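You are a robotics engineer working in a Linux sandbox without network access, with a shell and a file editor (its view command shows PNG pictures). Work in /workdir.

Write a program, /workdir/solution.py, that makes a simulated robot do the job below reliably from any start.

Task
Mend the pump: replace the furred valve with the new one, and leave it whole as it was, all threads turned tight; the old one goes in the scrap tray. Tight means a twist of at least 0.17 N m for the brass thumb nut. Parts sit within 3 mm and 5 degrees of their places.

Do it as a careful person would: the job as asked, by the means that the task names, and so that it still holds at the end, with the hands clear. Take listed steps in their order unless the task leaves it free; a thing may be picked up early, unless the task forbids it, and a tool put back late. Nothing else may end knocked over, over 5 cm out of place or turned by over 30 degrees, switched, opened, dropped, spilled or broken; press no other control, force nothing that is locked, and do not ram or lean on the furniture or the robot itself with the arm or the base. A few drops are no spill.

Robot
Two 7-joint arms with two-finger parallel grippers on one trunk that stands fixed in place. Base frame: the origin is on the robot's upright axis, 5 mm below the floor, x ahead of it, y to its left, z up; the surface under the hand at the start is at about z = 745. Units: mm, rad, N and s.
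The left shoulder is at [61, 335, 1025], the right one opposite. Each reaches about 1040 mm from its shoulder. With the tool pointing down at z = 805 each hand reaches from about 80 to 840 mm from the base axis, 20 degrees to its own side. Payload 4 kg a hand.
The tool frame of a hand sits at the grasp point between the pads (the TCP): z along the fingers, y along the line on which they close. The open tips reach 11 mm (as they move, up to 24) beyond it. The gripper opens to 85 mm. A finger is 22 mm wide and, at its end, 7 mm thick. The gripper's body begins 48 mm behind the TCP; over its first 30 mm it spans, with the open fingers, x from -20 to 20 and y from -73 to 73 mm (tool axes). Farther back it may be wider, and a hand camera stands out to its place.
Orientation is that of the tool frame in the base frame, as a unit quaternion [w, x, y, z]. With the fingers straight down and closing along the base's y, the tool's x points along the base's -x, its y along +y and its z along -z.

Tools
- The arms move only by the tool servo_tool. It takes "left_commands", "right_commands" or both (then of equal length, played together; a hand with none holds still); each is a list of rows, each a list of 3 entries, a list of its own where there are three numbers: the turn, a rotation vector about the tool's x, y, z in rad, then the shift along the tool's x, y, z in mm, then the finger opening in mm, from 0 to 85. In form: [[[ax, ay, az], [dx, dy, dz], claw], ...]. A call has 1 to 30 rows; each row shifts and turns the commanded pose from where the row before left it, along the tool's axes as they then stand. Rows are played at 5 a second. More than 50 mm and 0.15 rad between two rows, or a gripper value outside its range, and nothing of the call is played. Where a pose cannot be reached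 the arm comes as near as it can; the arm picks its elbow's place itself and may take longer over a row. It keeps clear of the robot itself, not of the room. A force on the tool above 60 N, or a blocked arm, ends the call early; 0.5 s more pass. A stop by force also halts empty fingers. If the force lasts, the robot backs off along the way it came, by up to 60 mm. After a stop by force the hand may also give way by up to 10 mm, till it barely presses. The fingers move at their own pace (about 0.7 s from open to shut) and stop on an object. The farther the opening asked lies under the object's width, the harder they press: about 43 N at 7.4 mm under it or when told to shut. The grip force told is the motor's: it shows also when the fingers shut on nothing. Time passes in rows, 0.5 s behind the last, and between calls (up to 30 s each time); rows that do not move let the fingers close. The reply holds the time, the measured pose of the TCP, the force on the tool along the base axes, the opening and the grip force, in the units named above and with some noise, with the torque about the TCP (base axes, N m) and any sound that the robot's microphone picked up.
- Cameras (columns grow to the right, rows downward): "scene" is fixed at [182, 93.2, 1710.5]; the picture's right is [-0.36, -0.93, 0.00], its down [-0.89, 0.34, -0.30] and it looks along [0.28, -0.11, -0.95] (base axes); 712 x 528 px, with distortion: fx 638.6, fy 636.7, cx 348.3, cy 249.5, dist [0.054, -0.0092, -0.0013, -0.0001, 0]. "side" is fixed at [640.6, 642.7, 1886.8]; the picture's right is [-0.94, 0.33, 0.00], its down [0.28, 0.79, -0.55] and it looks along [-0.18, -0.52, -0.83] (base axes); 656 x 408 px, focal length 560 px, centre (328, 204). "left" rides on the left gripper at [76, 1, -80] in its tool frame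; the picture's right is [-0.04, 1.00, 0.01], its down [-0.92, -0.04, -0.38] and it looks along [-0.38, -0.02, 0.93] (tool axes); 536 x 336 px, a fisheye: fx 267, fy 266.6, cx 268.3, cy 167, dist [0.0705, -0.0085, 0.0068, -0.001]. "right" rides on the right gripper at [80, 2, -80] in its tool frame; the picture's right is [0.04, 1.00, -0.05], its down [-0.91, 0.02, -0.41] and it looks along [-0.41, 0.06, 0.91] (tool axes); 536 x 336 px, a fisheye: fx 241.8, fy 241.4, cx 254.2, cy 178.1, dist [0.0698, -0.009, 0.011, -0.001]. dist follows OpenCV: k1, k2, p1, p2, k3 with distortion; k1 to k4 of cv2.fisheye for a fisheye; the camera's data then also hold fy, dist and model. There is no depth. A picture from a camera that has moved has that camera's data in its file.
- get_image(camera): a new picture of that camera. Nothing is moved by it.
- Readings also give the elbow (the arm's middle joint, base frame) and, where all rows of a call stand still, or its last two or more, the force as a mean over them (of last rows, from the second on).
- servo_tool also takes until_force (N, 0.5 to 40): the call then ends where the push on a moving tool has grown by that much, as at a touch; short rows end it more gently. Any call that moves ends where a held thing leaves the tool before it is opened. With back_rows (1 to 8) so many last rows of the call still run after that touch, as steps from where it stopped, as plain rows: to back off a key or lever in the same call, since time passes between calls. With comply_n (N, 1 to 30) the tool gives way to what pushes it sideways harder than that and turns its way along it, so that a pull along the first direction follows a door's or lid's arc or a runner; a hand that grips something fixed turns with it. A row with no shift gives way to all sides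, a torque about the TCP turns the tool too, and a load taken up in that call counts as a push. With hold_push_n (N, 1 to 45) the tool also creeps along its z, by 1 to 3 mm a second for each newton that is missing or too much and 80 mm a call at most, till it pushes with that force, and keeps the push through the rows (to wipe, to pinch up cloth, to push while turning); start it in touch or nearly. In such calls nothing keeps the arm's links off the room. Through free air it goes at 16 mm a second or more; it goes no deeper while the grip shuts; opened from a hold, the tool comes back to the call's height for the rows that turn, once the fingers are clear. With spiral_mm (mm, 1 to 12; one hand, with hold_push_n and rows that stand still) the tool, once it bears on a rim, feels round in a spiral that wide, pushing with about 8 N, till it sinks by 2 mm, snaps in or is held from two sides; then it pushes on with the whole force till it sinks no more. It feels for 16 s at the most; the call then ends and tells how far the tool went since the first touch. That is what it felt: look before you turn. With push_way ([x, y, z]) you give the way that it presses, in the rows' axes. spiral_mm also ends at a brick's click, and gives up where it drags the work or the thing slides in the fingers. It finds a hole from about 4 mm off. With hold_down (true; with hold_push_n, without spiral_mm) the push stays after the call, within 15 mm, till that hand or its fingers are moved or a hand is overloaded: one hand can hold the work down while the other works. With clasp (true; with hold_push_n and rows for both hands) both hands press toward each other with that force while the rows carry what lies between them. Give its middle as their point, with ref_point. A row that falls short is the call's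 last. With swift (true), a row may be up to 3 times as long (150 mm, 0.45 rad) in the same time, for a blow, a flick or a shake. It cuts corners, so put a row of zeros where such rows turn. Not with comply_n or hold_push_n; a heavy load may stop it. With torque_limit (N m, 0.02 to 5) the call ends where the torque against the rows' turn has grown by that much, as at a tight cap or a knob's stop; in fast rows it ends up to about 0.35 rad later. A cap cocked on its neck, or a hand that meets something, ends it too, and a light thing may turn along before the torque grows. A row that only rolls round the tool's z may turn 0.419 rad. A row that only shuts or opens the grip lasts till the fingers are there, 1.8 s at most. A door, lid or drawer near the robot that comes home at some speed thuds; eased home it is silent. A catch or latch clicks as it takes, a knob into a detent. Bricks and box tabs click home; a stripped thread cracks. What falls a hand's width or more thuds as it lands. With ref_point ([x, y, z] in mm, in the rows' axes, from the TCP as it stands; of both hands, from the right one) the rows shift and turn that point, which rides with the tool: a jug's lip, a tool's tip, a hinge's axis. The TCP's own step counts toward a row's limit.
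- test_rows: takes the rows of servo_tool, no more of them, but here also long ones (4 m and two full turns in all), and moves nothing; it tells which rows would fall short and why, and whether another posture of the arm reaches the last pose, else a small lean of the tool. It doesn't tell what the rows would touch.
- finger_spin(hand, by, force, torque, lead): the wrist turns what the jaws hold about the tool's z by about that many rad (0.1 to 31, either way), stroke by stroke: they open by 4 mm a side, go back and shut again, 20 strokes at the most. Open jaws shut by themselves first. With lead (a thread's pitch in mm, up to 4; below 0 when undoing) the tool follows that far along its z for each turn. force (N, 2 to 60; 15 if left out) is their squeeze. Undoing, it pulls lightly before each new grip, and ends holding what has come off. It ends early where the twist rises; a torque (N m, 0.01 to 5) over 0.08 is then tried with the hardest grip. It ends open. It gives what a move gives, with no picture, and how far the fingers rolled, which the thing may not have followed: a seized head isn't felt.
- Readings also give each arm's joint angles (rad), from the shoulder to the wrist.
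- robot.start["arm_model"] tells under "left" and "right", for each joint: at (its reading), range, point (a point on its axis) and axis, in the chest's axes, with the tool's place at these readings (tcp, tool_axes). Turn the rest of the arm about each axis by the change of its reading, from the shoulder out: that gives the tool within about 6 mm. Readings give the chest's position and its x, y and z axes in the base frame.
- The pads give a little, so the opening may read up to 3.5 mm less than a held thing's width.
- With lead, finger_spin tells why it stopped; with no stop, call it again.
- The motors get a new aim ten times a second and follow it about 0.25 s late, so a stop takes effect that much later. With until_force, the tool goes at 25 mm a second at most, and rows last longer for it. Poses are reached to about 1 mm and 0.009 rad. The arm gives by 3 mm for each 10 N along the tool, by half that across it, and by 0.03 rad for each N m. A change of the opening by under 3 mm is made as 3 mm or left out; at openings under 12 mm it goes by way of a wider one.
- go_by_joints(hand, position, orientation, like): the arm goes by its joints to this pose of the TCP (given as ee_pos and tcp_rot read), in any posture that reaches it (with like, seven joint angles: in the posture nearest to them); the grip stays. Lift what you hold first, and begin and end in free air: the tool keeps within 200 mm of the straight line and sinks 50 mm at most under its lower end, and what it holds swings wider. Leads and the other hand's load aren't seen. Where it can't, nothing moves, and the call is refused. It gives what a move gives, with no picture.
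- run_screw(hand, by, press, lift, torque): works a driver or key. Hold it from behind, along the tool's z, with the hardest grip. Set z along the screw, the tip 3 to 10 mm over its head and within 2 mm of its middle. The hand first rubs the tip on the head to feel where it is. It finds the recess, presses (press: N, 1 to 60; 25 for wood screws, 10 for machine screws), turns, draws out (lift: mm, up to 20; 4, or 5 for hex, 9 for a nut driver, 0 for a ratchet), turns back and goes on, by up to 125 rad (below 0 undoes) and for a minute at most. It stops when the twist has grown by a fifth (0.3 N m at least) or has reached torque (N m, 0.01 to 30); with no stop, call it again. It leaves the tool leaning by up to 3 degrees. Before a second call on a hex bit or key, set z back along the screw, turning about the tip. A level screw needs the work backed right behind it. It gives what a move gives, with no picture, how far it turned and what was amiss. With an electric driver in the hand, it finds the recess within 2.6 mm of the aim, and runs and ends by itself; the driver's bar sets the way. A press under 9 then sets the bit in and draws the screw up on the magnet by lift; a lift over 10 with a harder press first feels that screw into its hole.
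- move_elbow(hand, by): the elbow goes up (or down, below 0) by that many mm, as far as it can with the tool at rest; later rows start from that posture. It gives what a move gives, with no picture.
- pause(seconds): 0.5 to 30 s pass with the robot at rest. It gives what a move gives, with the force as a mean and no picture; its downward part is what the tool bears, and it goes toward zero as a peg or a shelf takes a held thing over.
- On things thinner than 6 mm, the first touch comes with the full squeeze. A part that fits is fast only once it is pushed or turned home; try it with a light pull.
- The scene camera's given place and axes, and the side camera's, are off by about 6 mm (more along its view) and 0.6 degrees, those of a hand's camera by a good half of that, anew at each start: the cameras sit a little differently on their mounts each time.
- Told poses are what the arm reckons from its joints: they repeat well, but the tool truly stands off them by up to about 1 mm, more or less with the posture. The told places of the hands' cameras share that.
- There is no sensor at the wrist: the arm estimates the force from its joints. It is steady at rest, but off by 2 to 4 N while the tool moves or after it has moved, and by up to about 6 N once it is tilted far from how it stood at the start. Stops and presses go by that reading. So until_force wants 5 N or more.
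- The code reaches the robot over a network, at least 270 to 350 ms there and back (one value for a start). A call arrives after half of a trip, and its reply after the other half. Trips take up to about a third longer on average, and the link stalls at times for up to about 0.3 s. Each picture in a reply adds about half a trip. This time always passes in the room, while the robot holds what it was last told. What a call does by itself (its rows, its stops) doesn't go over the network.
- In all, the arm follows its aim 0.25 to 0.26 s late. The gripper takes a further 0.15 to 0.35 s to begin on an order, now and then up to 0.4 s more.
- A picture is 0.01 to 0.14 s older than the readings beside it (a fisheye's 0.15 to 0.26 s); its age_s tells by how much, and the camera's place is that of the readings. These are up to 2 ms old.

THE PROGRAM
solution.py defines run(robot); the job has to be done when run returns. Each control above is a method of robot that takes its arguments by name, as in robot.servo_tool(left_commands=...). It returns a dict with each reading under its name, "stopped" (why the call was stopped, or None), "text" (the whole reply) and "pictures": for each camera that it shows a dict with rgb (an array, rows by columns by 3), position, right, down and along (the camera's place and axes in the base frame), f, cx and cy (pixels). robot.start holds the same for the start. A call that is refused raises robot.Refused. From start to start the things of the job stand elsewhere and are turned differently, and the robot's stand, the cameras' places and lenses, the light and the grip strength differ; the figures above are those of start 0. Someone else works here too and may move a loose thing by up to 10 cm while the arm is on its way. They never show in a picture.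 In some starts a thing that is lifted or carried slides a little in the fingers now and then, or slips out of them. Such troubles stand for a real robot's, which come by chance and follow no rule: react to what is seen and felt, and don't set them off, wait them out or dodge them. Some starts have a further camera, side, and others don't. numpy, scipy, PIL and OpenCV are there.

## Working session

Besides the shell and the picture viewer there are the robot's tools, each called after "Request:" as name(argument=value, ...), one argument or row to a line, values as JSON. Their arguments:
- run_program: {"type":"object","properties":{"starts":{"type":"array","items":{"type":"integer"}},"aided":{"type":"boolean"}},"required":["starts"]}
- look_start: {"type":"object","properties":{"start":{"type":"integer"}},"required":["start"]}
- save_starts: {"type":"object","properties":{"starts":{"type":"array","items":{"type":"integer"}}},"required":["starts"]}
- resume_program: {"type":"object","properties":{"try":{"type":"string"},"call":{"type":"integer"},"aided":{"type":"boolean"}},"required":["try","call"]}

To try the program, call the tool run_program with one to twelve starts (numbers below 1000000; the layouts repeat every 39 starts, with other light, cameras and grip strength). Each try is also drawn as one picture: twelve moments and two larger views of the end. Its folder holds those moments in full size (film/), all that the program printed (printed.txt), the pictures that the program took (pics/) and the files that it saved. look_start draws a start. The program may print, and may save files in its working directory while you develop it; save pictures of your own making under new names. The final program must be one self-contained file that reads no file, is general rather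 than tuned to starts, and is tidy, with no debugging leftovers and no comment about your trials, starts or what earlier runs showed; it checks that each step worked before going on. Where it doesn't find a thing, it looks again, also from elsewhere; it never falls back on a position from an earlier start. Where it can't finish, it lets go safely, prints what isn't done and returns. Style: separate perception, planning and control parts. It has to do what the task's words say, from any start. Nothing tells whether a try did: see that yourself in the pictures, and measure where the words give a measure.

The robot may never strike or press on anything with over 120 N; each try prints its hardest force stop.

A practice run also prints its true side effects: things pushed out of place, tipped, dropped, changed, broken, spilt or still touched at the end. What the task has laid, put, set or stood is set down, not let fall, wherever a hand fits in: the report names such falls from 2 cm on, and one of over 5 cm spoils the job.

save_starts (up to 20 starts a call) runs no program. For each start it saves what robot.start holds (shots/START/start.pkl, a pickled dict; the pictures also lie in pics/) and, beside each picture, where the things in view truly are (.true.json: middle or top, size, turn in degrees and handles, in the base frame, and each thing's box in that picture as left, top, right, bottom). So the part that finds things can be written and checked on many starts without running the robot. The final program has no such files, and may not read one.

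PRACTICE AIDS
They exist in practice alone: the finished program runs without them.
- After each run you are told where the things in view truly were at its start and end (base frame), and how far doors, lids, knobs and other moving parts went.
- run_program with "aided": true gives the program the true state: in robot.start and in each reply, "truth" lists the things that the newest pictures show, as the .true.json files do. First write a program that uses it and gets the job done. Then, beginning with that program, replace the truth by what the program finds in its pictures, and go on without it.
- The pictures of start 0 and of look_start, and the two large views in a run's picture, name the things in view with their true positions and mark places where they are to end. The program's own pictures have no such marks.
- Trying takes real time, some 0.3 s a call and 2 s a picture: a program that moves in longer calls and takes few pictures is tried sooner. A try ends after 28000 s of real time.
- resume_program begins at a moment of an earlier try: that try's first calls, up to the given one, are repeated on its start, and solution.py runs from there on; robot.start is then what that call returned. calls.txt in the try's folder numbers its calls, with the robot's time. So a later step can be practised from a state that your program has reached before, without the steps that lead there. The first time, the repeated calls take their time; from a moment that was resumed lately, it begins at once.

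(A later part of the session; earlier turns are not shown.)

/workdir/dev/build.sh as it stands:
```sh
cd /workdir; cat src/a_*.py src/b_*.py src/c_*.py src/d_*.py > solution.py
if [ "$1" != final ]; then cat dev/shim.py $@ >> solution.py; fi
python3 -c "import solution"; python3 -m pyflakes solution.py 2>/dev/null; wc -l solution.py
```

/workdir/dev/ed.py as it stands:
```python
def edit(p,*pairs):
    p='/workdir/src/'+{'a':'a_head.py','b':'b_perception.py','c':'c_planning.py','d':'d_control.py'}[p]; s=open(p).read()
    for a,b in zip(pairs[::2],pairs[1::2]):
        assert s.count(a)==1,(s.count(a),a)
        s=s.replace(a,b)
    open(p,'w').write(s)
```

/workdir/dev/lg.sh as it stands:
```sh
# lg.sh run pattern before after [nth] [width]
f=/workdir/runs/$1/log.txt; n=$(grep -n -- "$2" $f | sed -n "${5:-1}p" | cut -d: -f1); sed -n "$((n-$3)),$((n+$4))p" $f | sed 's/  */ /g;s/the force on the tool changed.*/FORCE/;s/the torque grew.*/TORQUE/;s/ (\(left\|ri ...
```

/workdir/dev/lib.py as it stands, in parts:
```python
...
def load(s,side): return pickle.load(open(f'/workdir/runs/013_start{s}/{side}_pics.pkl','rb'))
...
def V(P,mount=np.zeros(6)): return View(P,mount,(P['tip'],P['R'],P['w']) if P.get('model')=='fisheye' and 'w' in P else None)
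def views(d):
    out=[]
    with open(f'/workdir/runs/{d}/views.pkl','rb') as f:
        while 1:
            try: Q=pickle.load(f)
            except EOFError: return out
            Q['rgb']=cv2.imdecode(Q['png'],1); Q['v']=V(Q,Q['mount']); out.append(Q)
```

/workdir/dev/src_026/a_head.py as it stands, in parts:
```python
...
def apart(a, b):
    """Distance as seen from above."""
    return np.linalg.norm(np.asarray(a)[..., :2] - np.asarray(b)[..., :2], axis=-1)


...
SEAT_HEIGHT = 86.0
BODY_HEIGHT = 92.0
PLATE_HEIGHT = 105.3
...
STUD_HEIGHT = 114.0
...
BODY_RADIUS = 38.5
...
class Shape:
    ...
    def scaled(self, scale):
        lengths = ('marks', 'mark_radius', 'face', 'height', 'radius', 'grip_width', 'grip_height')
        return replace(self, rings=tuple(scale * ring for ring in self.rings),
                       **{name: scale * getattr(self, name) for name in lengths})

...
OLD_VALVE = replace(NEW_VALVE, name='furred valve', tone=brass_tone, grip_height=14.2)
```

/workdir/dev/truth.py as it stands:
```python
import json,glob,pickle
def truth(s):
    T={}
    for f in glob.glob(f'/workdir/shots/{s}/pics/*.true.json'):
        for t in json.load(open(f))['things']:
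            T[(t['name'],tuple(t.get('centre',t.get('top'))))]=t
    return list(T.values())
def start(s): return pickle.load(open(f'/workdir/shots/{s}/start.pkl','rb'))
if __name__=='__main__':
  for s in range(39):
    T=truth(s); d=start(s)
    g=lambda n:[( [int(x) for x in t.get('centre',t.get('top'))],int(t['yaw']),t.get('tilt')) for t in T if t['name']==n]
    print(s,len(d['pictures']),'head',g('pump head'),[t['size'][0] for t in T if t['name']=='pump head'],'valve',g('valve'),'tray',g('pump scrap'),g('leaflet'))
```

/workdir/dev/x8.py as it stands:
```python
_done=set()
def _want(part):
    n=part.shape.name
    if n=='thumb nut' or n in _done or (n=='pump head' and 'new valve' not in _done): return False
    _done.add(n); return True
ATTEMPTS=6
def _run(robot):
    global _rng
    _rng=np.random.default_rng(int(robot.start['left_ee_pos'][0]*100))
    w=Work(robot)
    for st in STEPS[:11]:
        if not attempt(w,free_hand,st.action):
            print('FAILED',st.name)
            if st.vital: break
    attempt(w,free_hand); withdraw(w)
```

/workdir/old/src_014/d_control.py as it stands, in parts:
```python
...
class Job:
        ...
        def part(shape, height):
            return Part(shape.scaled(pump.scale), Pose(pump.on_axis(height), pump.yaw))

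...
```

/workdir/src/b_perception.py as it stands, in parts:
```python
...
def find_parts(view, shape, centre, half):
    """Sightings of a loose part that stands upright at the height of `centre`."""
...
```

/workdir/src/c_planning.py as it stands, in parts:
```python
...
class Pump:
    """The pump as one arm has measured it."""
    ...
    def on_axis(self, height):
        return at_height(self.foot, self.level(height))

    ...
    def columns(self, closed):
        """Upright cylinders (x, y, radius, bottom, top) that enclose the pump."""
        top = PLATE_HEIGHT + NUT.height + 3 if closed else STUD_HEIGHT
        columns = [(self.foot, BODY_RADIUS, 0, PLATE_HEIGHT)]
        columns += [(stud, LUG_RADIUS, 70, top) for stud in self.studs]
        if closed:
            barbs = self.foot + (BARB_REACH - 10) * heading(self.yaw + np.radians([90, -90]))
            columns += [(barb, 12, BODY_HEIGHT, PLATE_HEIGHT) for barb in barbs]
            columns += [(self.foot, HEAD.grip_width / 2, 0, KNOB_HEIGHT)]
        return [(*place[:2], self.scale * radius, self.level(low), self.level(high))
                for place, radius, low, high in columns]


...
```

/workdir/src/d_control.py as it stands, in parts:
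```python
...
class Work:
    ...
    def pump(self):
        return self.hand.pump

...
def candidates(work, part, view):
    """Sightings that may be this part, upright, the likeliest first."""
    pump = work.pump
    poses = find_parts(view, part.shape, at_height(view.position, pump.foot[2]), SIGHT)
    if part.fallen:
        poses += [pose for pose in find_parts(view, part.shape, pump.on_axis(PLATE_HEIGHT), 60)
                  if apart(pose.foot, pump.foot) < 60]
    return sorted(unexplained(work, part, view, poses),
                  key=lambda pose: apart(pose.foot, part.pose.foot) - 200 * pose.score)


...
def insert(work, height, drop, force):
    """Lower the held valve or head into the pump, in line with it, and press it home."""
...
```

```bash
cd /workdir && sh dev/lg.sh 029_start16 "> locate furred" 0 14 1 170; cd dev; cat > t1.py <<'E'
from lib import *
for d in ('029_start16','029_start20','029_start4','029_start18','029_start19'):
    W=[]
    with open(f'/workdir/runs/{d}/views.pkl','rb') as f:
        while len(W)<3:
            Q=pickle.load(f)
            if Q['tag']=='search' and not Q['held']: Q['rgb']=cv2.imdecode(Q['png'],1); Q['v']=V(Q,Q['mount']); W.append(Q)
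    for Q in W:
        P=Pump(**Q['pump']); sh=replace(OLD_VALVE.scaled(P.scale),least_score=0.02)
        print(d,[[round(p.score,2) for p in find_parts(Q['v'],sh,P.on_axis(h),60)[:1]] for h in (86,92,98,105.3)])
E
python3 t1.py
```

```text
 152 473.6 > locate furred valve
 153 477.0 . r 3 [603.1 47. 901. ] y-130 l0.3 F [-1.4 0. 0.2] T 0.03 w 85.2 g 0.1
 154 477.0 PIC 19 search [('furred ', [579.0, 66.0, 831.0], -46.0, 0)]
 154 477.0 > candidates furred valve View
 154 477.0 > unexplained furred valve View []
 154 477.0 < unexplained []
 154 477.0 < candidates []
 155 481.9 . r 17 [603.5 46.4 960.9] y-10 l0.2 F [-0.9 -0.5 0.4] T -0.04 w 85.2 g 0.0
 156 481.9 PIC 20 search [('furred ', [579.0, 66.0, 831.0], -46.0, 0)]
 156 481.9 > candidates furred valve View
 156 481.9 > unexplained furred valve View [Pose([573.4 66.3 838.7] yaw 43.4 tilt 0.0 s0.18)]
 156 481.9 < unexplained [Pose([573.4 66.3 838.7] yaw 43.4 tilt 0.0 s0.18)]
 156 481.9 < candidates [Pose([573.4 66.3 838.7] yaw 43.4 tilt 0.0 s0.18)]
 156 481.9 > measure furred valve Pose([573.4 66.3 838.7] yaw 43.4 tilt 0.0 s0.18)
 157 484.2 . r 3 [573.2 111.9 900.8] y-0 l0.2 F [-0.1 1.1 0. ] T -0.08 w 85.2 g 0.0
029_start16 [[0.31], [0.27], [0.2], [0.09]]
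029_start16 [[0.33], [0.31], [0.27], [0.18]]
029_start16 [[0.29], [0.27], [0.21], [0.23]]
029_start20 [[0.24], [0.22], [0.17], [0.09]]
029_start20 [[0.3], [0.29], [0.26], [0.18]]
029_start20 [[0.27], [0.27], [0.24], [0.16]]
029_start4 [[0.24], [0.22], [0.16], [0.07]]
029_start4 [[0.27], [0.27], [0.23], [0.16]]
029_start4 [[0.27], [0.25], [0.21], [0.15]]
029_start18 [[0.21], [0.18], [0.13], [0.07]]
029_start18 [[0.22], [0.21], [0.16], [0.1]]
029_start18 [[0.23], [0.21], [0.18], [0.12]]
029_start19 [[0.27], [0.24], [0.19], [0.08]]
029_start19 [[0.29], [0.26], [0.23], [0.15]]
029_start19 [[0.28], [0.27], [0.24], [0.16]]
```

```bash
cd /workdir && python3 - <<'E'
import sys; sys.path.insert(0,'dev')
from ed import edit
edit('c',
'''        columns = [(self.foot, BODY_RADIUS, 0, PLATE_HEIGHT)]''',
'''        columns = [(self.foot, BODY_RADIUS, 0, PLATE_HEIGHT if closed else BODY_HEIGHT)]''')
edit('d',
'''    """Sightings that may be this part, upright, the likeliest first."""''',
'''    """Sightings that may be this part, upright on the bench or the pump, the likeliest first."""''',
'''        poses += [pose for pose in find_parts(view, part.shape, pump.on_axis(PLATE_HEIGHT), 60)
                  if apart(pose.foot, pump.foot) < 60]
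''','''        perches = (PLATE_HEIGHT,) if work.head.fitted else (SEAT_HEIGHT, BODY_HEIGHT + 6)
        poses += [pose for height in (*perches, STUD_HEIGHT)
                  for pose in find_parts(view, part.shape, pump.on_axis(height), 60)
                  if apart(pose.foot, pump.foot) < 60]
''')
E
sed -i 's/^ATTEMPTS=6/ATTEMPTS=4/' dev/x8.py; sh dev/build.sh dev/drop.py dev/x8.py
```

```text
1915 solution.py
```

Request:
run_program(
  starts=[16,20,4,18,19],
  aided=true,
)

```text
start 16: the program ran to its end; ended at 859 s after 345 calls; force stops 0; side effects: none; picture: runs/030_start16/film.png
truly, at the start (base frame, mm): valve middle [553.0, -67.0, 743.0], turned 74.0 degrees; pump head middle [584.0, 73.0, 848.0], turned -40.0 degrees; brass thumb nut middle [610.0, 104.0, 848.0], turned 85.0 degrees; brass thumb nut middle [529.0, 68.0, 847.0], turned 156.0 degrees; brass thumb nut middle [589.0, 17.0, 847.0], turned -40.0 degrees; pump scrap top [707.0, -32.0, 735.0], turned -31.0 degrees; scrap tray middle [707.0, -32.0, 743.0], turned -31.0 degrees; spacer tube middle [777.0, -170.0, 781.0], turned -23.0 degrees
truly, at the end (base frame, mm): valve middle [578.0, 65.0, 831.0], turned 140.0 degrees; pump head middle [584.0, 73.0, 848.0], turned -40.0 degrees; brass thumb nut middle [486.0, 165.0, 738.0], turned 144.0 degrees; brass thumb nut middle [444.0, 92.0, 738.0], turned 163.0 degrees; brass thumb nut middle [452.0, 15.0, 738.0], turned -116.0 degrees; furred valve middle [709.0, -27.0, 747.0], turned -32.0 degrees; pump scrap top [707.0, -32.0, 735.0], turned -31.0 degrees; white plug middle [431.0, 537.0, 737.0], turned -40.0 degrees; red plug middle [485.0, 492.0, 737.0], turned -40.0 degrees
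DROP furred valve 1 4 r33 z159 ['d32 r1 z101 t0']
Setback: the furred valve slipped out of the fingers.
DROP valve 6 9 r67 z158 ['d10 r77 z15 t5']
Setback: the new valve slipped out of the fingers.
DROP pump head 5 8 r136 z159 ['d40 r176 z23 t0']
Setback: the pump head slipped out of the fingers.
Setback: the pump head did not go home.
real 678 s, clock 859, calls 345

start 20: the program ran to its end; ended at 797 s after 302 calls; force stops 0; side effects: none; picture: runs/030_start20/film.png
truly, at the start (base frame, mm): valve middle [628.0, 159.0, 746.0], turned 141.0 degrees; pump head middle [673.0, 1.0, 851.0], turned -57.0 degrees; brass thumb nut middle [706.0, 23.0, 850.0], turned -143.0 degrees; brass thumb nut middle [618.0, 11.0, 849.0], turned -57.0 degrees; brass thumb nut middle [661.0, -54.0, 851.0], turned 110.0 degrees; pump scrap top [706.0, -160.0, 738.0], turned 97.0 degrees
truly, at the end (base frame, mm): valve middle [665.0, -4.0, 834.0], turned 123.0 degrees; pump head middle [673.0, 1.0, 851.0], turned -57.0 degrees; brass thumb nut middle [722.0, 116.0, 741.0], turned -159.0 degrees; brass thumb nut middle [544.0, -66.0, 741.0], turned -125.0 degrees; brass thumb nut middle [578.0, -129.0, 741.0], turned 149.0 degrees; furred valve middle [707.0, -159.0, 750.0], turned -44.0 degrees; pump scrap top [706.0, -160.0, 738.0], turned 97.0 degrees; white plug middle [658.0, 489.0, 740.0], turned -57.0 degrees; red plug middle [697.0, 430.0, 740.0], turned -57.0 degrees
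DROP furred valve 1 4 r32 z158 ['d32 r1 z101 t0']
Setback: the furred valve slipped out of the fingers.
Setback: the fingers missed the new valve.
DROP valve 7 10 r121 z158 ['d33 r141 z13 t0']
Setback: the new valve slipped out of the fingers.
DROP pump head 4 7 r172 z158 ['d16 r163 z24 t0']
Setback: the pump head slipped out of the fingers.
real 620 s, clock 796, calls 302

start 4: the program ran to its end; ended at 1052 s after 424 calls; force stops 0; side effects: pump plate on the floor; picture: runs/030_start4/film.png
truly, at the start (base frame, mm): valve middle [445.0, 138.0, 748.0], turned -22.0 degrees; pump head middle [504.0, -4.0, 851.0], turned -52.0 degrees; brass thumb nut middle [535.0, 20.0, 851.0], turned 6.0 degrees; brass thumb nut middle [450.0, 2.0, 851.0], turned 56.0 degrees; brass thumb nut middle [497.0, -58.0, 851.0], turned -87.0 degrees; pump scrap top [589.0, -115.0, 741.0], turned -40.0 degrees; scrap tray middle [589.0, -115.0, 749.0], turned -40.0 degrees; spacer tube middle [629.0, -346.0, 789.0], turned -18.0 degrees; red plug middle [496.0, 426.0, 743.0], turned -52.0 degrees
truly, at the end (base frame, mm): valve middle [220.0, 164.0, 8.0], turned 172.0 degrees; pump head middle [583.0, 144.0, 759.0], turned -52.0 degrees; brass thumb nut middle [628.0, 21.0, 744.0], turned -104.0 degrees; brass thumb nut middle [377.0, 52.0, 744.0], turned -4.0 degrees; brass thumb nut middle [451.0, -138.0, 744.0], turned -86.0 degrees; furred valve middle [590.0, -114.0, 752.0], turned -37.0 degrees; pump scrap top [589.0, -115.0, 741.0], turned -40.0 degrees; white plug middle [453.0, 481.0, 743.0], turned -52.0 degrees; red plug middle [496.0, 426.0, 743.0], turned -52.0 degrees; sealing washer middle [634.0, -463.0, 741.0], turned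 -31.0 degrees; sealing washer middle [603.0, -408.0, 741.0], turned -22.0 degrees; spacer tube middle [629.0, -346.0, 789.0], turned -18.0 degrees; spacer tube middle [680.0, -362.0, 789.0], turned -18.0 degrees
DROP furred valve 1 4 r28 z154 ['d28 r0 z97 t0']
Setback: the furred valve slipped out of the fingers.
DROP valve 8 11 r31 z154 ['d303 r327 z-729 t0']
Setback: the new valve slipped out of the fingers.
Setback: the new valve is not to be seen.
Setback: the new valve is not to be seen.
Setback: the new valve is not to be seen.
FAILED fit the new valve
real 838 s, clock 1052, calls 424

start 18: the program ran to its end; ended at 1009 s after 388 calls; force stops 0; side effects: pump plate on the floor; picture: runs/030_start18/film.png
truly, at the start (base frame, mm): valve middle [372.0, 101.0, 742.0], turned -96.0 degrees; pump head middle [439.0, -38.0, 845.0], turned -90.0 degrees; brass thumb nut middle [478.0, -38.0, 844.0], turned 120.0 degrees; brass thumb nut middle [400.0, 1.0, 845.0], turned 16.0 degrees; brass thumb nut middle [400.0, -76.0, 844.0], turned -156.0 degrees; pump scrap top [350.0, -165.0, 734.0], turned 67.0 degrees; spacer tube middle [356.0, -317.0, 778.0], turned -79.0 degrees; spacer tube middle [365.0, -365.0, 778.0], turned -79.0 degrees; scrap tray middle [350.0, -165.0, 742.0], turned 67.0 degrees; spacer tube middle [374.0, -414.0, 778.0], turned -79.0 degrees; spacer holder middle [365.0, -365.0, 743.0], turned -79.0 degrees; vent dome middle [551.0, -364.0, 749.0], turned -57.0 degrees
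truly, at the end (base frame, mm): valve middle [501.0, 224.0, 2.0], turned 89.0 degrees; pump head middle [543.0, -173.0, 752.0], turned -90.0 degrees; brass thumb nut middle [541.0, 39.0, 737.0], turned -39.0 degrees; brass thumb nut middle [475.0, 91.0, 737.0], turned -40.0 degrees; brass thumb nut middle [447.0, -255.0, 737.0], turned 122.0 degrees; furred valve middle [352.0, -163.0, 746.0], turned -131.0 degrees; pump scrap top [350.0, -165.0, 734.0], turned 67.0 degrees; vent base middle [430.0, -627.0, 779.0], turned -136.0 degrees; spacer tube middle [374.0, -414.0, 778.0], turned -79.0 degrees; thumb nut middle [283.0, -636.0, 738.0], turned -80.0 degrees; spacer tube middle [365.0, -365.0, 778.0], turned -79.0 degrees; sealing washer middle [278.0, -546.0, 734.0], turned -98.0 degrees; sealing washer middle [310.0, -469.0, 734.0], turned -44.0 degrees; fly screen middle [518.0, -791.0, 767.0], turned -122.0 degrees; sealing washer middle [301.0, -408.0, 734.0], turned -87.0 degrees; spacer tube middle [356.0, -317.0, 778.0], turned -79.0 degrees
DROP furred valve 2 5 r61 z156 ['d45 r16 z104 t0']
Setback: the furred valve slipped out of the fingers.
DROP valve 8 11 r30 z156 ['d248 r270 z-728 t0']
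Setback: the new valve slipped out of the fingers.
Setback: the new valve is not to be seen.
Setback: the new valve is not to be seen.
Setback: the new valve is not to be seen.
FAILED fit the new valve
real 863 s, clock 1008, calls 388

start 19: the program ran to its end; ended at 716 s after 291 calls; force stops 0; side effects: none; picture: runs/030_start19/film.png
truly, at the start (base frame, mm): valve middle [404.0, -8.0, 749.0], turned -1.0 degrees; pump head middle [468.0, -162.0, 852.0], turned -104.0 degrees; brass thumb nut middle [507.0, -172.0, 851.0], turned -58.0 degrees; brass thumb nut middle [439.0, -116.0, 851.0], turned -138.0 degrees; brass thumb nut middle [421.0, -190.0, 851.0], turned -95.0 degrees; pump scrap top [573.0, -195.0, 741.0], turned -128.0 degrees; spacer tube middle [347.0, -434.0, 787.0], turned -118.0 degrees; spacer tube middle [323.0, -479.0, 787.0], turned -118.0 degrees; vent dome middle [484.0, -476.0, 758.0], turned -67.0 degrees; spacer tube middle [299.0, -524.0, 787.0], turned -118.0 degrees; spacer holder middle [323.0, -479.0, 751.0], turned -118.0 degrees; sealing washer middle [222.0, -451.0, 741.0], turned -91.0 degrees; scrap tray middle [573.0, -195.0, 749.0], turned -128.0 degrees
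truly, at the end (base frame, mm): valve middle [459.0, -160.0, 835.0], turned 16.0 degrees; pump head middle [469.0, -162.0, 852.0], turned -104.0 degrees; brass thumb nut middle [519.0, -302.0, 744.0], turned -126.0 degrees; brass thumb nut middle [544.0, -54.0, 744.0], turned 154.0 degrees; brass thumb nut middle [332.0, -208.0, 744.0], turned -148.0 degrees; furred valve middle [574.0, -196.0, 753.0], turned -93.0 degrees; pump scrap top [573.0, -195.0, 741.0], turned -128.0 degrees; spacer tube middle [299.0, -524.0, 787.0], turned -118.0 degrees; spacer tube middle [323.0, -479.0, 787.0], turned -118.0 degrees; spacer tube middle [347.0, -434.0, 787.0], turned -118.0 degrees; vent dome middle [484.0, -476.0, 758.0], turned -67.0 degrees; vent base middle [416.0, -723.0, 786.0], turned -49.0 degrees; spacer holder middle [323.0, -479.0, 751.0], turned -118.0 degrees; sealing washer middle [246.0, -643.0, 741.0], turned -60.0 degrees; leaflet middle [637.0, -782.0, 860.0], turned -98.0 degrees; sealing washer middle [203.0, -541.0, 741.0], turned -99.0 degrees
DROP furred valve 1 4 r30 z154 ['d31 r1 z98 t0']
Setback: the furred valve slipped out of the fingers.
DROP valve 3 6 r161 z154 ['d4 r164 z12 t0']
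Setback: the new valve slipped out of the fingers.
DROP pump head 5 8 r130 z155 ['d34 r164 z23 t0']
Setback: the pump head slipped out of the fingers.
real 623 s, clock 716, calls 291
```

```bash
cd /workdir && cat dev/build.sh && wc -l src/*.py && cat src/a_head.py src/b_perception.py | head -520
```

```text
cd /workdir; cat src/a_*.py src/b_*.py src/c_*.py src/d_*.py > solution.py
if [ "$1" != final ]; then cat dev/shim.py $@ >> solution.py; fi
python3 -c "import solution"; python3 -m pyflakes solution.py 2>/dev/null; wc -l solution.py
  142 src/a_head.py
  405 src/b_perception.py
  228 src/c_planning.py
 1036 src/d_control.py
 1811 total
"""Mend the pump: swap its furred valve for the new one and close it up again.

Lengths are in mm, angles in rad, places in the robot's base frame. A hand's
"tip" is the point midway between its finger ends. Its yaw is 0 when it points
down with its camera on the side of the robot; a tilt swings the wrist over to
the camera's side.
"""
import math
from dataclasses import dataclass, replace
from functools import partial
from typing import Callable, Optional

import cv2
import numpy as np
from scipy import ndimage
from scipy.optimize import least_squares
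from scipy.spatial.transform import Rotation

UP = np.array([0.0, 0.0, 1.0])
TAU = 2 * math.pi


class Trouble(Exception):
    """A step did not work out."""


def rotation(vector):
    return Rotation.from_rotvec(vector).as_matrix()


def wrap(angle, period=TAU):
    return (angle + period / 2) % period - period / 2


def heading(angle):
    """Level unit vector, or one for each angle."""
    return np.stack([np.cos(angle), np.sin(angle), np.zeros_like(angle)], -1)


def around(count):
    return np.arange(count) * TAU / count


def bearing(vector):
    return math.atan2(vector[1], vector[0])


def apart(a, b):
    """Distance as seen from above."""
    return np.linalg.norm(np.asarray(a)[..., :2] - np.asarray(b)[..., :2], axis=-1)


def at_height(point, z):
    return np.array([point[0], point[1], z], float)


# ---------------------------------------------------------------------------
# The things of the job, at their nominal size
# ---------------------------------------------------------------------------

ROUGH_BENCH = np.array([550.0, 0.0, 745.0])     # where the search begins

# Heights over the bench in the assembled pump.
SEAT_HEIGHT = 86.0
BODY_HEIGHT = 92.0
PLATE_HEIGHT = 105.3
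THREAD_START = 111.6       # of the foot of a nut that has just caught
STUD_HEIGHT = 114.0
KNOB_HEIGHT = 136.2

BODY_RADIUS = 38.5
LUG_RADIUS = 12.0
BARB_REACH = 68.0
LUGS = 48.3 * heading(np.radians([0.0, 128.0, -128.0]))
THREAD_PITCH = 1.0

TRAY_SIZE = (99.0, 124.0)
TRAY_HEIGHT = 24.0
TRAY_FLOOR = 4.0


def brass_tone(rgb):
    return np.minimum(rgb[..., 0], 1.3 * rgb[..., 1]) - rgb[..., 2]


def light_tone(rgb):
    return rgb[..., :2].mean(-1)


def blue_tone(rgb):
    return np.maximum(rgb[..., 2] - rgb[..., 0], 0)


def white_tone(rgb):
    """High on white, low on red, whatever the shade."""
    return 100 * np.minimum((rgb[..., 1] + 5) / (rgb[..., 0] + 5), 1)


@dataclass(frozen=True)
class Shape:
    """A loose part. It is known by round marks (holes or dots) on a level face."""
    name: str
    tone: Callable          # high on the face, low in a mark
    marks: np.ndarray       # their places, from the part's axis
    mark_radius: float
    rings: tuple            # the face shows at these distances from a mark
    face: float             # height of the face over the part's foot
    height: float
    radius: float
    grip_width: float
    grip_height: float      # of the finger tips over the foot
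    symmetry: float         # it looks the same when turned by this
    least_score: float      # of a sighting that is worth a closer look
    least_yellow: float     # the share by which its green exceeds its blue, from any side

    def scaled(self, scale):
        lengths = ('marks', 'mark_radius', 'face', 'height', 'radius', 'grip_width', 'grip_height')
        return replace(self, rings=tuple(scale * ring for ring in self.rings),
                       **{name: scale * getattr(self, name) for name in lengths})

    def by_rim(self):
        """The shape as it is gripped when it has toppled over."""
        width = 1.95 * self.radius
        return replace(self, height=width, grip_width=width, grip_height=0.0)

    def marks_at(self, foot, yaw):
        return foot + self.face * UP + self.marks @ rotation(yaw * UP).T


NUT = Shape('thumb nut', light_tone, np.zeros((1, 3)), mark_radius=2.8, rings=(6.0, 8.5),
            face=14.3, height=14.3, radius=12.0, grip_width=23.4, grip_height=2.0,
            symmetry=TAU / 12, least_score=0.35, least_yellow=0.15)
NUT_ON_STUD = replace(NUT, tone=brass_tone)
HEAD = Shape('pump head', blue_tone, LUGS, mark_radius=3.3, rings=(7.0,),
             face=13.3, height=44.2, radius=BARB_REACH, grip_width=26.8, grip_height=19.0,
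             symmetry=TAU, least_score=0.2, least_yellow=-1.0)
NEW_VALVE = Shape('new valve', white_tone, 17.3 * heading(around(6) + TAU / 12), mark_radius=6.7,
                  rings=(8.6,), face=11.5, height=23.2, radius=27.0, grip_width=13.5,
                  grip_height=13.7, symmetry=TAU / 6, least_score=0.11, least_yellow=-0.1)
OLD_VALVE = replace(NEW_VALVE, name='furred valve', tone=brass_tone, grip_height=14.2)


# ---------------------------------------------------------------------------
# Perception
# ---------------------------------------------------------------------------

RAY_SPREAD = 0.3
MOUNT_SPREAD = np.array([3.5] * 3 + [0.007] * 3)


class View:
    """A picture with its camera. `mount` corrects the camera's told place and axes."""

    def __init__(self, picture, mount=(0.0,) * 6, fingers=None):
        self.rgb = picture['rgb'].astype(np.float32)
        self.told_position = np.array(picture['position'], float)
        self.told_axes = np.column_stack([picture[k] for k in ('right', 'down', 'along')])
        self.focal = np.array([picture['f'], picture.get('fy', picture['f'])])
        self.centre = np.array([picture['cx'], picture['cy']]) - 0.5
        self.dist = np.array(picture.get('dist', np.zeros(5)), float)
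        self.fisheye = picture.get('model') == 'fisheye'
        self.fingers = fingers      # tip, axes and opening of the hand that bears the camera
        self.remount(mount)

    def remount(self, mount):
        self.position = self.told_position + self.told_axes @ mount[:3]
        self.axes = self.told_axes @ rotation(mount[3:])

    def project(self, points):
        x, y, z = np.moveaxis((points - self.position) @ self.axes, -1, 0)
        k = self.dist
        if self.fisheye:
            r = np.hypot(x, y) + 1e-9
            angle = np.arctan2(r, np.maximum(z, 0))
            gain = angle * np.polyval([*k[::-1], 1], angle ** 2) / r
            u, v = x * gain, y * gain
        else:
            x, y = x / np.maximum(z, 1), y / np.maximum(z, 1)
            x, y = np.clip(x, -2, 2), np.clip(y, -2, 2)
            r2 = np.minimum(x * x + y * y, 1.0)
            gain = np.polyval([k[4], k[1], k[0], 1], r2)
            u = x * gain + 2 * k[2] * x * y + k[3] * (r2 + 2 * x * x)
            v = y * gain + 2 * k[3] * x * y + k[2] * (r2 + 2 * y * y)
        return np.stack([u, v], -1) * self.focal + self.centre

    def sees(self, points):
        """Whether the points lie in the picture and not behind the camera's own fingers."""
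        pixels = self.project(points)
        seen = np.all((pixels > 1) & (pixels < np.array(self.rgb.shape[1::-1]) - 2), -1)
        if self.fingers:
            tip, axes, opening = self.fingers
            eye, rays = (self.position - tip) @ axes, (points - self.position) @ axes
            for side in (12.0, 0.0, -12.0):
                share = (side - eye[0]) / np.minimum(rays[..., 0], -1e-6)
                out = abs(eye[1] + share * rays[..., 1]) - opening / 2
                back = -(eye[2] + share * rays[..., 2])
                seen &= ~((share < 1) & (back > -1) & (out > -1) & (out < 14 + 1.2 * back))
        return seen

    def slide(self, point, z):
        """The point that is seen in the same direction, at another height."""
        ray = point - self.position
        return self.position + ray * (z - self.position[2]) / ray[..., 2:]


class Grid:
    """Square cells on a level plane."""

    def __init__(self, centre, half, cell):
        self.cell = cell
        steps = np.arange(-int(half / cell), int(half / cell) + 1) * cell
        x, y = np.meshgrid(steps, steps, indexing='ij')
        self.points = centre + np.stack([x, y, np.zeros_like(x)], -1)

    def blur(self, layer, sigma):
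        return cv2.GaussianBlur(np.float32(layer), (0, 0), sigma / self.cell)

    def shifted(self, layer, offset):
        """For each cell, the layer's value at that offset from it."""
        move = np.float32([[1, 0, -offset[1] / self.cell], [0, 1, -offset[0] / self.cell]])
        return cv2.warpAffine(np.float32(layer), move, layer.shape[1::-1])

    def gather(self, layer, offsets):
        return np.array([self.shifted(layer, offset) for offset in offsets])

    def value(self, layer, points):
        index = (np.atleast_2d(points) - self.points[0, 0])[:, :2] / self.cell
        return ndimage.map_coordinates(np.float32(layer), index.T, order=1, mode='nearest')

    def peaks(self, score, least, spacing):
        """Indices of the local maxima, best first."""
        size = 2 * int(spacing / self.cell) + 1
        top = (score >= least) & (score == ndimage.maximum_filter(score, size))
        return sorted(map(tuple, np.argwhere(top)), key=lambda index: -score[index])


class Plan(Grid):
    """A picture redrawn on a level plane, as if seen from straight above."""

    def __init__(self, view, centre, half, cell):
        super().__init__(centre, half, cell)
        pixels = np.float32(view.project(self.points))
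        self.rgb = np.maximum(cv2.remap(view.rgb, pixels, None, cv2.INTER_CUBIC), 0)
        self.seen = view.sees(self.points)

    def excess(self, more, less):
        """By what share one colour channel exceeds another."""
        a, b = self.rgb[..., 'rgb'.index(more)], self.rgb[..., 'rgb'.index(less)]
        return (a - b) / (a + b + 20)


class Ray:
    """The line of sight to a numbered point. It follows when its view is remounted."""

    def __init__(self, view, index, point):
        self.view, self.index = view, index
        direction = (point - view.position) @ view.axes
        self.direction = direction / np.linalg.norm(direction)

    def miss(self, point):
        return np.cross(self.view.axes @ self.direction, point - self.view.position)


@dataclass(eq=False)
class Pose:
    foot: np.ndarray        # the middle of the thing's underside
    yaw: float
    tilt: float = 0.0
    score: float = 0.0      # how clearly it was seen


def best_turns(plan, score_at, yaws, least, spacing, height):
    """Sightings where score_at(yaw), a layer, is best over place and yaw."""
    best = np.full(plan.seen.shape, -np.inf, np.float32)
    best_yaw = np.zeros_like(best)
    for yaw in yaws:
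        score = score_at(yaw)
        best_yaw[score > best] = yaw
        best = np.maximum(best, score)
    return [Pose(plan.points[i] - height * UP, float(best_yaw[i]), score=float(best[i]))
            for i in plan.peaks(best, least, spacing)]


def mark_score(plan, shape):
    """Near 1 where a cell is the middle of one of the shape's marks."""
    tone = plan.blur(shape.tone(plan.rgb), 0.7)
    face = plan.gather(tone, np.vstack([ring * heading(around(12)) for ring in shape.rings]))
    low = np.sort(face, 0)[1]
    score = (low - plan.blur(tone, 0.3 * shape.mark_radius)) / (abs(face.mean(0)) + 15)
    return np.clip(np.minimum(score, low / 25), 0, 1) * plan.seen


def brass_disc_score(plan, radius):
    """High where a cell is the middle of a disc of brass, which may glare white."""
    rgb, ways = plan.blur(plan.rgb, 0.7), radius * heading(around(12))
    face = np.median(plan.gather(rgb, 0.65 * ways[::3]), 0)
    steps = [np.linalg.norm(plan.gather(rgb, far * ways) - face, axis=-1) for far in (1.05, 1.25)]
    rim = np.sort(np.maximum(*steps), 0)[2] / (0.075 * np.linalg.norm(face, axis=-1) + 15)
    colour = np.maximum(brass_tone(face), face[..., 1] - 160) / 60
    return ndimage.maximum_filter(np.minimum(rim, colour), 3)


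def find_pump(view, centre, half):
    """Sightings of the closed pump: a blue plate with two barbs and three brass nuts."""
    plate = Plan(view, centre + PLATE_HEIGHT * UP, half, 2.0)
    tops = Plan(view, centre + (PLATE_HEIGHT + NUT.face) * UP, half, 2.0)
    blue = plate.blur(np.clip((plate.excess('b', 'r') - 0.04) / 0.1, 0, 1), 2.5)
    disc = plate.gather(blue, 0.8 * BODY_RADIUS * heading(around(16))).mean(0)
    brass = tops.blur(np.clip(brass_tone(tops.rgb) / 45, 0, 1), 4.0)
    holes = tops.blur(ndimage.maximum_filter(mark_score(tops, NUT_ON_STUD), 3), 2.0)
    nut = brass * (0.5 + np.minimum(2 * holes, 0.5))

    def score_at(yaw):
        barbs = plate.gather(blue, 0.8 * BARB_REACH * heading(yaw + np.radians([90, -90])))
        gaps = plate.gather(blue, 0.8 * BARB_REACH * heading(yaw + np.radians([45, -45, 180])))
        nuts = tops.gather(nut, LUGS @ rotation(yaw * UP).T)
        return disc * barbs.mean(0) * (1 - gaps.mean(0)) * nuts.mean(0)

    return best_turns(plate, score_at, around(72), 0.25, 40, PLATE_HEIGHT)


def find_parts(view, shape, centre, half):
    """Sightings of a loose part that stands upright at the height of `centre`."""
    plan = Plan(view, centre + shape.face * UP, half + shape.radius, 1.0)
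    marks = mark_score(plan, shape)
    if len(shape.marks) == 1:
        score = np.minimum(marks, brass_disc_score(plan, shape.radius))
        return best_turns(plan, lambda yaw: score, [0.0], shape.least_score, 10, shape.face)
    marks = plan.blur(ndimage.maximum_filter(marks, 3), 1.0)
    yaws = np.arange(0, shape.symmetry, 1.5 / np.linalg.norm(shape.marks[0]))

    def score_at(yaw):
        scores = plan.gather(marks, shape.marks @ rotation(yaw * UP).T)
        return (scores.sum(0) - scores.max(0)) / (len(scores) - 1)

    return best_turns(plan, score_at, yaws, shape.least_score, shape.radius, shape.face)


def contrast(plan, size):
    """How much each cell stands out from the ground round it, other than by a light shadow."""
    rgb = np.minimum(plan.blur(plan.rgb, 0.7), 255)
    rgb[~plan.seen] = np.median(rgb[plan.seen], 0) if plan.seen.any() else 0
    ground = cv2.medianBlur(np.uint8(rgb), 2 * int(size / plan.cell) + 1)
    change = np.log((rgb + 15) / (ground + 15.0))
    return np.ptp(change, -1) + np.maximum(change.min(-1), 0) - np.minimum(change.max(-1) + 0.3, 0)


def find_toppled(view, shape, centre, half):
    """Sightings of a nut or valve on its side or back: a lone lump as long as the part is wide."""
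    plan = Plan(view, centre + 0.8 * shape.height * UP, half + 3 * shape.radius, 1.0)
    layer, yellow, poses = contrast(plan, 2.5 * shape.radius), plan.excess('g', 'b'), []
    for level in (0.1, 0.15, 0.22, 0.33, 0.5):
        labels = ndimage.label(ndimage.binary_fill_holes(layer > level))[0]
        areas = np.bincount(labels.ravel()) * (plan.cell / shape.radius) ** 2
        for label in np.flatnonzero((areas > 0.8) & (areas < 5)):
            lump = labels == label
            points = plan.points[lump]
            middle = points.mean(0)
            yaw = bearing(np.linalg.eigh(np.cov(points[:, :2].T))[1][:, 0])
            short, long, _ = np.ptp(points @ rotation(yaw * UP), 0)
            fullness = min(1, len(points) * plan.cell ** 2 / (0.8 * short * long))
            ring = abs(apart(plan.points, middle) - 1.6 * shape.radius) < 2
            score = (fullness - 2 * abs(long / (2.05 * shape.radius) - 1)
                     - np.percentile(layer[ring], 70) / np.median(layer[lump]))
            if (score > 0.5 and apart(middle, centre) < half
                    and np.median(yellow[lump]) > shape.least_yellow):
                poses.append(Pose(at_height(middle, centre[2]), yaw, score=score))
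    return poses


def agreed(sightings, within):
    """The places where sightings agree, those with most weight first, with their best sighting."""
    while sightings:
        group = max(([other for other in sightings if apart(pose.foot, other.foot) < within]
                     for pose in sightings), key=lambda poses: sum(pose.score for pose in poses))
        sightings = [pose for pose in sightings if pose not in group]
        yield replace(max(group, key=lambda pose: pose.score),
                      foot=np.median([pose.foot for pose in group], 0))


def centre_mark(view, shape, guess, slack):
    """The exact middle of the mark within `slack` of the guess, or None."""
    plan = Plan(view, guess, slack + 1.3 * max(shape.rings), 0.4)
    score = mark_score(plan, shape) * (apart(plan.points, guess) <= slack)
    peaks = plan.peaks(score, 0.15, slack)
    if not peaks:
        return None
    tone, middle = shape.tone(plan.rgb), plan.points[peaks[0]]
    for _ in range(3):
        distance = apart(plan.points, middle)
        face = np.percentile(tone[abs(distance - shape.rings[0]) < 0.5], 25)
        core = np.median(tone[distance < 0.6 * shape.mark_radius])
        depth = (face - tone) / max(face - core, 1)
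        weight = np.clip(2 * depth - 0.5, 0, 1) * (distance < shape.rings[0]) + 1e-9
        middle = np.tensordot(weight, plan.points) / weight.sum()
    spread = np.cov(plan.points[..., :2].reshape(-1, 2).T, aweights=weight.ravel())
    short, long = 2 * np.sqrt(np.linalg.eigvalsh(spread))
    whole = long - short < 0.9 and abs(short - shape.mark_radius) < 1.3
    return middle if whole else None


def shows_collar(view, nut, foot):
    """Whether a nut is upside down, with the far edge of its narrower collar on top."""
    middle, shares = foot + nut.face * UP, np.linspace(0.7, 1.2, 51)
    ways = heading(bearing(middle - view.position) + np.linspace(-0.5, 0.5, 15))
    pixels = view.project(middle + nut.radius * shares[:, None, None] * ways)
    rgb = cv2.remap(view.rgb, np.float32(pixels), None, cv2.INTER_CUBIC)
    change = np.linalg.norm(ndimage.gaussian_filter1d(rgb, 3, axis=0, order=1), axis=-1)
    return np.median(shares[np.argmax(change, 0)]) < 0.9


def find_tray(view, centre, half):
    """Sightings of the red scrap tray; the yaw is that of its long side."""
    plan = Plan(view, centre + 0.8 * TRAY_HEIGHT * UP, half + TRAY_SIZE[1], 3.0)
    red = plan.excess('r', 'g') - 0.5 * abs(plan.excess('g', 'b'))
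    red = np.clip((red - 0.1) / 0.08, 0, 1) * plan.seen
    offsets = Grid(np.zeros(3), 0.8 * TRAY_SIZE[1], plan.cell).points

    def score_at(yaw):
        out = np.max(abs(offsets @ rotation(yaw * UP))[..., :2] - np.flip(TRAY_SIZE) / 2, -1)
        inside, border = (out > -20) & (out < 0), (out > 0) & (out < 14)
        kernel = inside / inside.sum() - border / border.sum()
        return cv2.filter2D(np.float32(red), -1, np.float32(kernel))

    return best_turns(plan, score_at, around(36) / 2, 0.6, 60, 0.8 * TRAY_HEIGHT)


def measure_marks(view, shape, foot, yaw, slack):
    """Rays to those marks of a part that show whole, near where they should be."""
    rays = []
    for index, guess in enumerate(shape.marks_at(foot, yaw)):
        point = centre_mark(view, shape, guess, slack) if view.sees(guess) else None
        if point is not None:
            rays.append(Ray(view, index, point))
    return rays


def misses(rays, points):
    """By how much each ray passes its point, softened so that a stray ray does little harm."""
    off = np.array([ray.miss(points[ray.index]) for ray in rays]) / RAY_SPREAD
    return (off / (1 + (off ** 2).sum(1, keepdims=True) / 4) ** 0.25).ravel()


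def typical_miss(rays, points):
    return np.median([np.linalg.norm(ray.miss(points[ray.index])) for ray in rays])


def calibrate(rays, guess, felt):
    """A hand camera's mount, and the points that it saw from several poses.

    `felt` holds the heights of points that are known by touch, by their index.
    """
    def residuals(x):
        for view in {ray.view for ray in rays}:
            view.remount(x[:6] * MOUNT_SPREAD)
        points = guess + x[6:].reshape(-1, 3)
        heights = [(points[index, 2] - z) / 0.2 for index, z in felt.items()]
        return np.concatenate([misses(rays, points), x[:6], x[6:] / 30, heights])

    x = least_squares(residuals, np.zeros(6 + guess.size)).x
    residuals(x)
    return x[:6] * MOUNT_SPREAD, guess + x[6:].reshape(-1, 3)


def fit_pose(rays, shape, guess, spread):
    """The pose of a part that suits the rays to its marks, and their typical miss.

    `spread` tells how far the guess may be off sideways and in height.
    """
    spreads = np.array([spread[0], spread[0], spread[1], 0.1, 0.1, 0.3])
    marks = shape.marks_at(np.zeros(3), guess.yaw) - shape.face * UP

    def points(x):
        step = x * spreads
        return guess.foot + shape.face * UP + step[:3] + marks @ rotation(step[3:]).T

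    x = least_squares(lambda x: np.concatenate([misses(rays, points(x)), x]), np.zeros(6)).x
    step = x * spreads
    pose = Pose(guess.foot + step[:3], guess.yaw + step[5], math.hypot(*step[3:5]))
    return pose, typical_miss(rays, points(x))


def fit_lugs(points):
    """Axis, yaw and size of the pump whose nuts are at these points."""
    model, seen = ((p - p.mean(0))[:, :2] @ [1, 1j] for p in (LUGS, points))
    factor = np.vdot(model, seen) / np.vdot(model, model)
    yaw, scale = float(np.angle(factor)), float(abs(factor))
    return (points - scale * LUGS @ rotation(yaw * UP).T).mean(0), yaw, scale


def behind_pump(view, points, foot):
    """Whether the pump may hide these points."""
    return np.any([apart(view.slide(points, foot[2] + height), foot) < radius for height, radius
                   in ((30, 42), (60, 45), (80, 66), (100, 74), (120, 66))], 0)


def largest_patch(mask):
    labels, count = ndimage.label(mask)
    return labels == 1 + np.argmax(np.bincount(labels.ravel())[1:]) if count else mask


class BenchMap(Grid):
    """Where the bench round the pump is bare."""

    HALF = 400.0

    def __init__(self, pump_foot):
        super().__init__(pump_foot, self.HALF, 2.0)
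        self.centre = pump_foot
        self.looks = np.zeros(self.points.shape[:2])
        self.bare_looks = np.zeros_like(self.looks)
        self.room = np.zeros_like(self.looks)       # how far bare bench reaches round each cell
        self.outline = np.zeros_like(self.looks)    # the bare bench with the small things on it

    def add(self, view):
        """Count what has the bench's one smooth colour as bare. New looks weigh most."""
        plan = Plan(view, self.centre, self.HALF, self.cell)
        seen = ndimage.binary_erosion(plan.seen, iterations=5)
        seen &= apart(plan.points, view.position) < 1.5 * (view.position[2] - self.centre[2])
        seen &= ~behind_pump(view, plan.points, self.centre)
```

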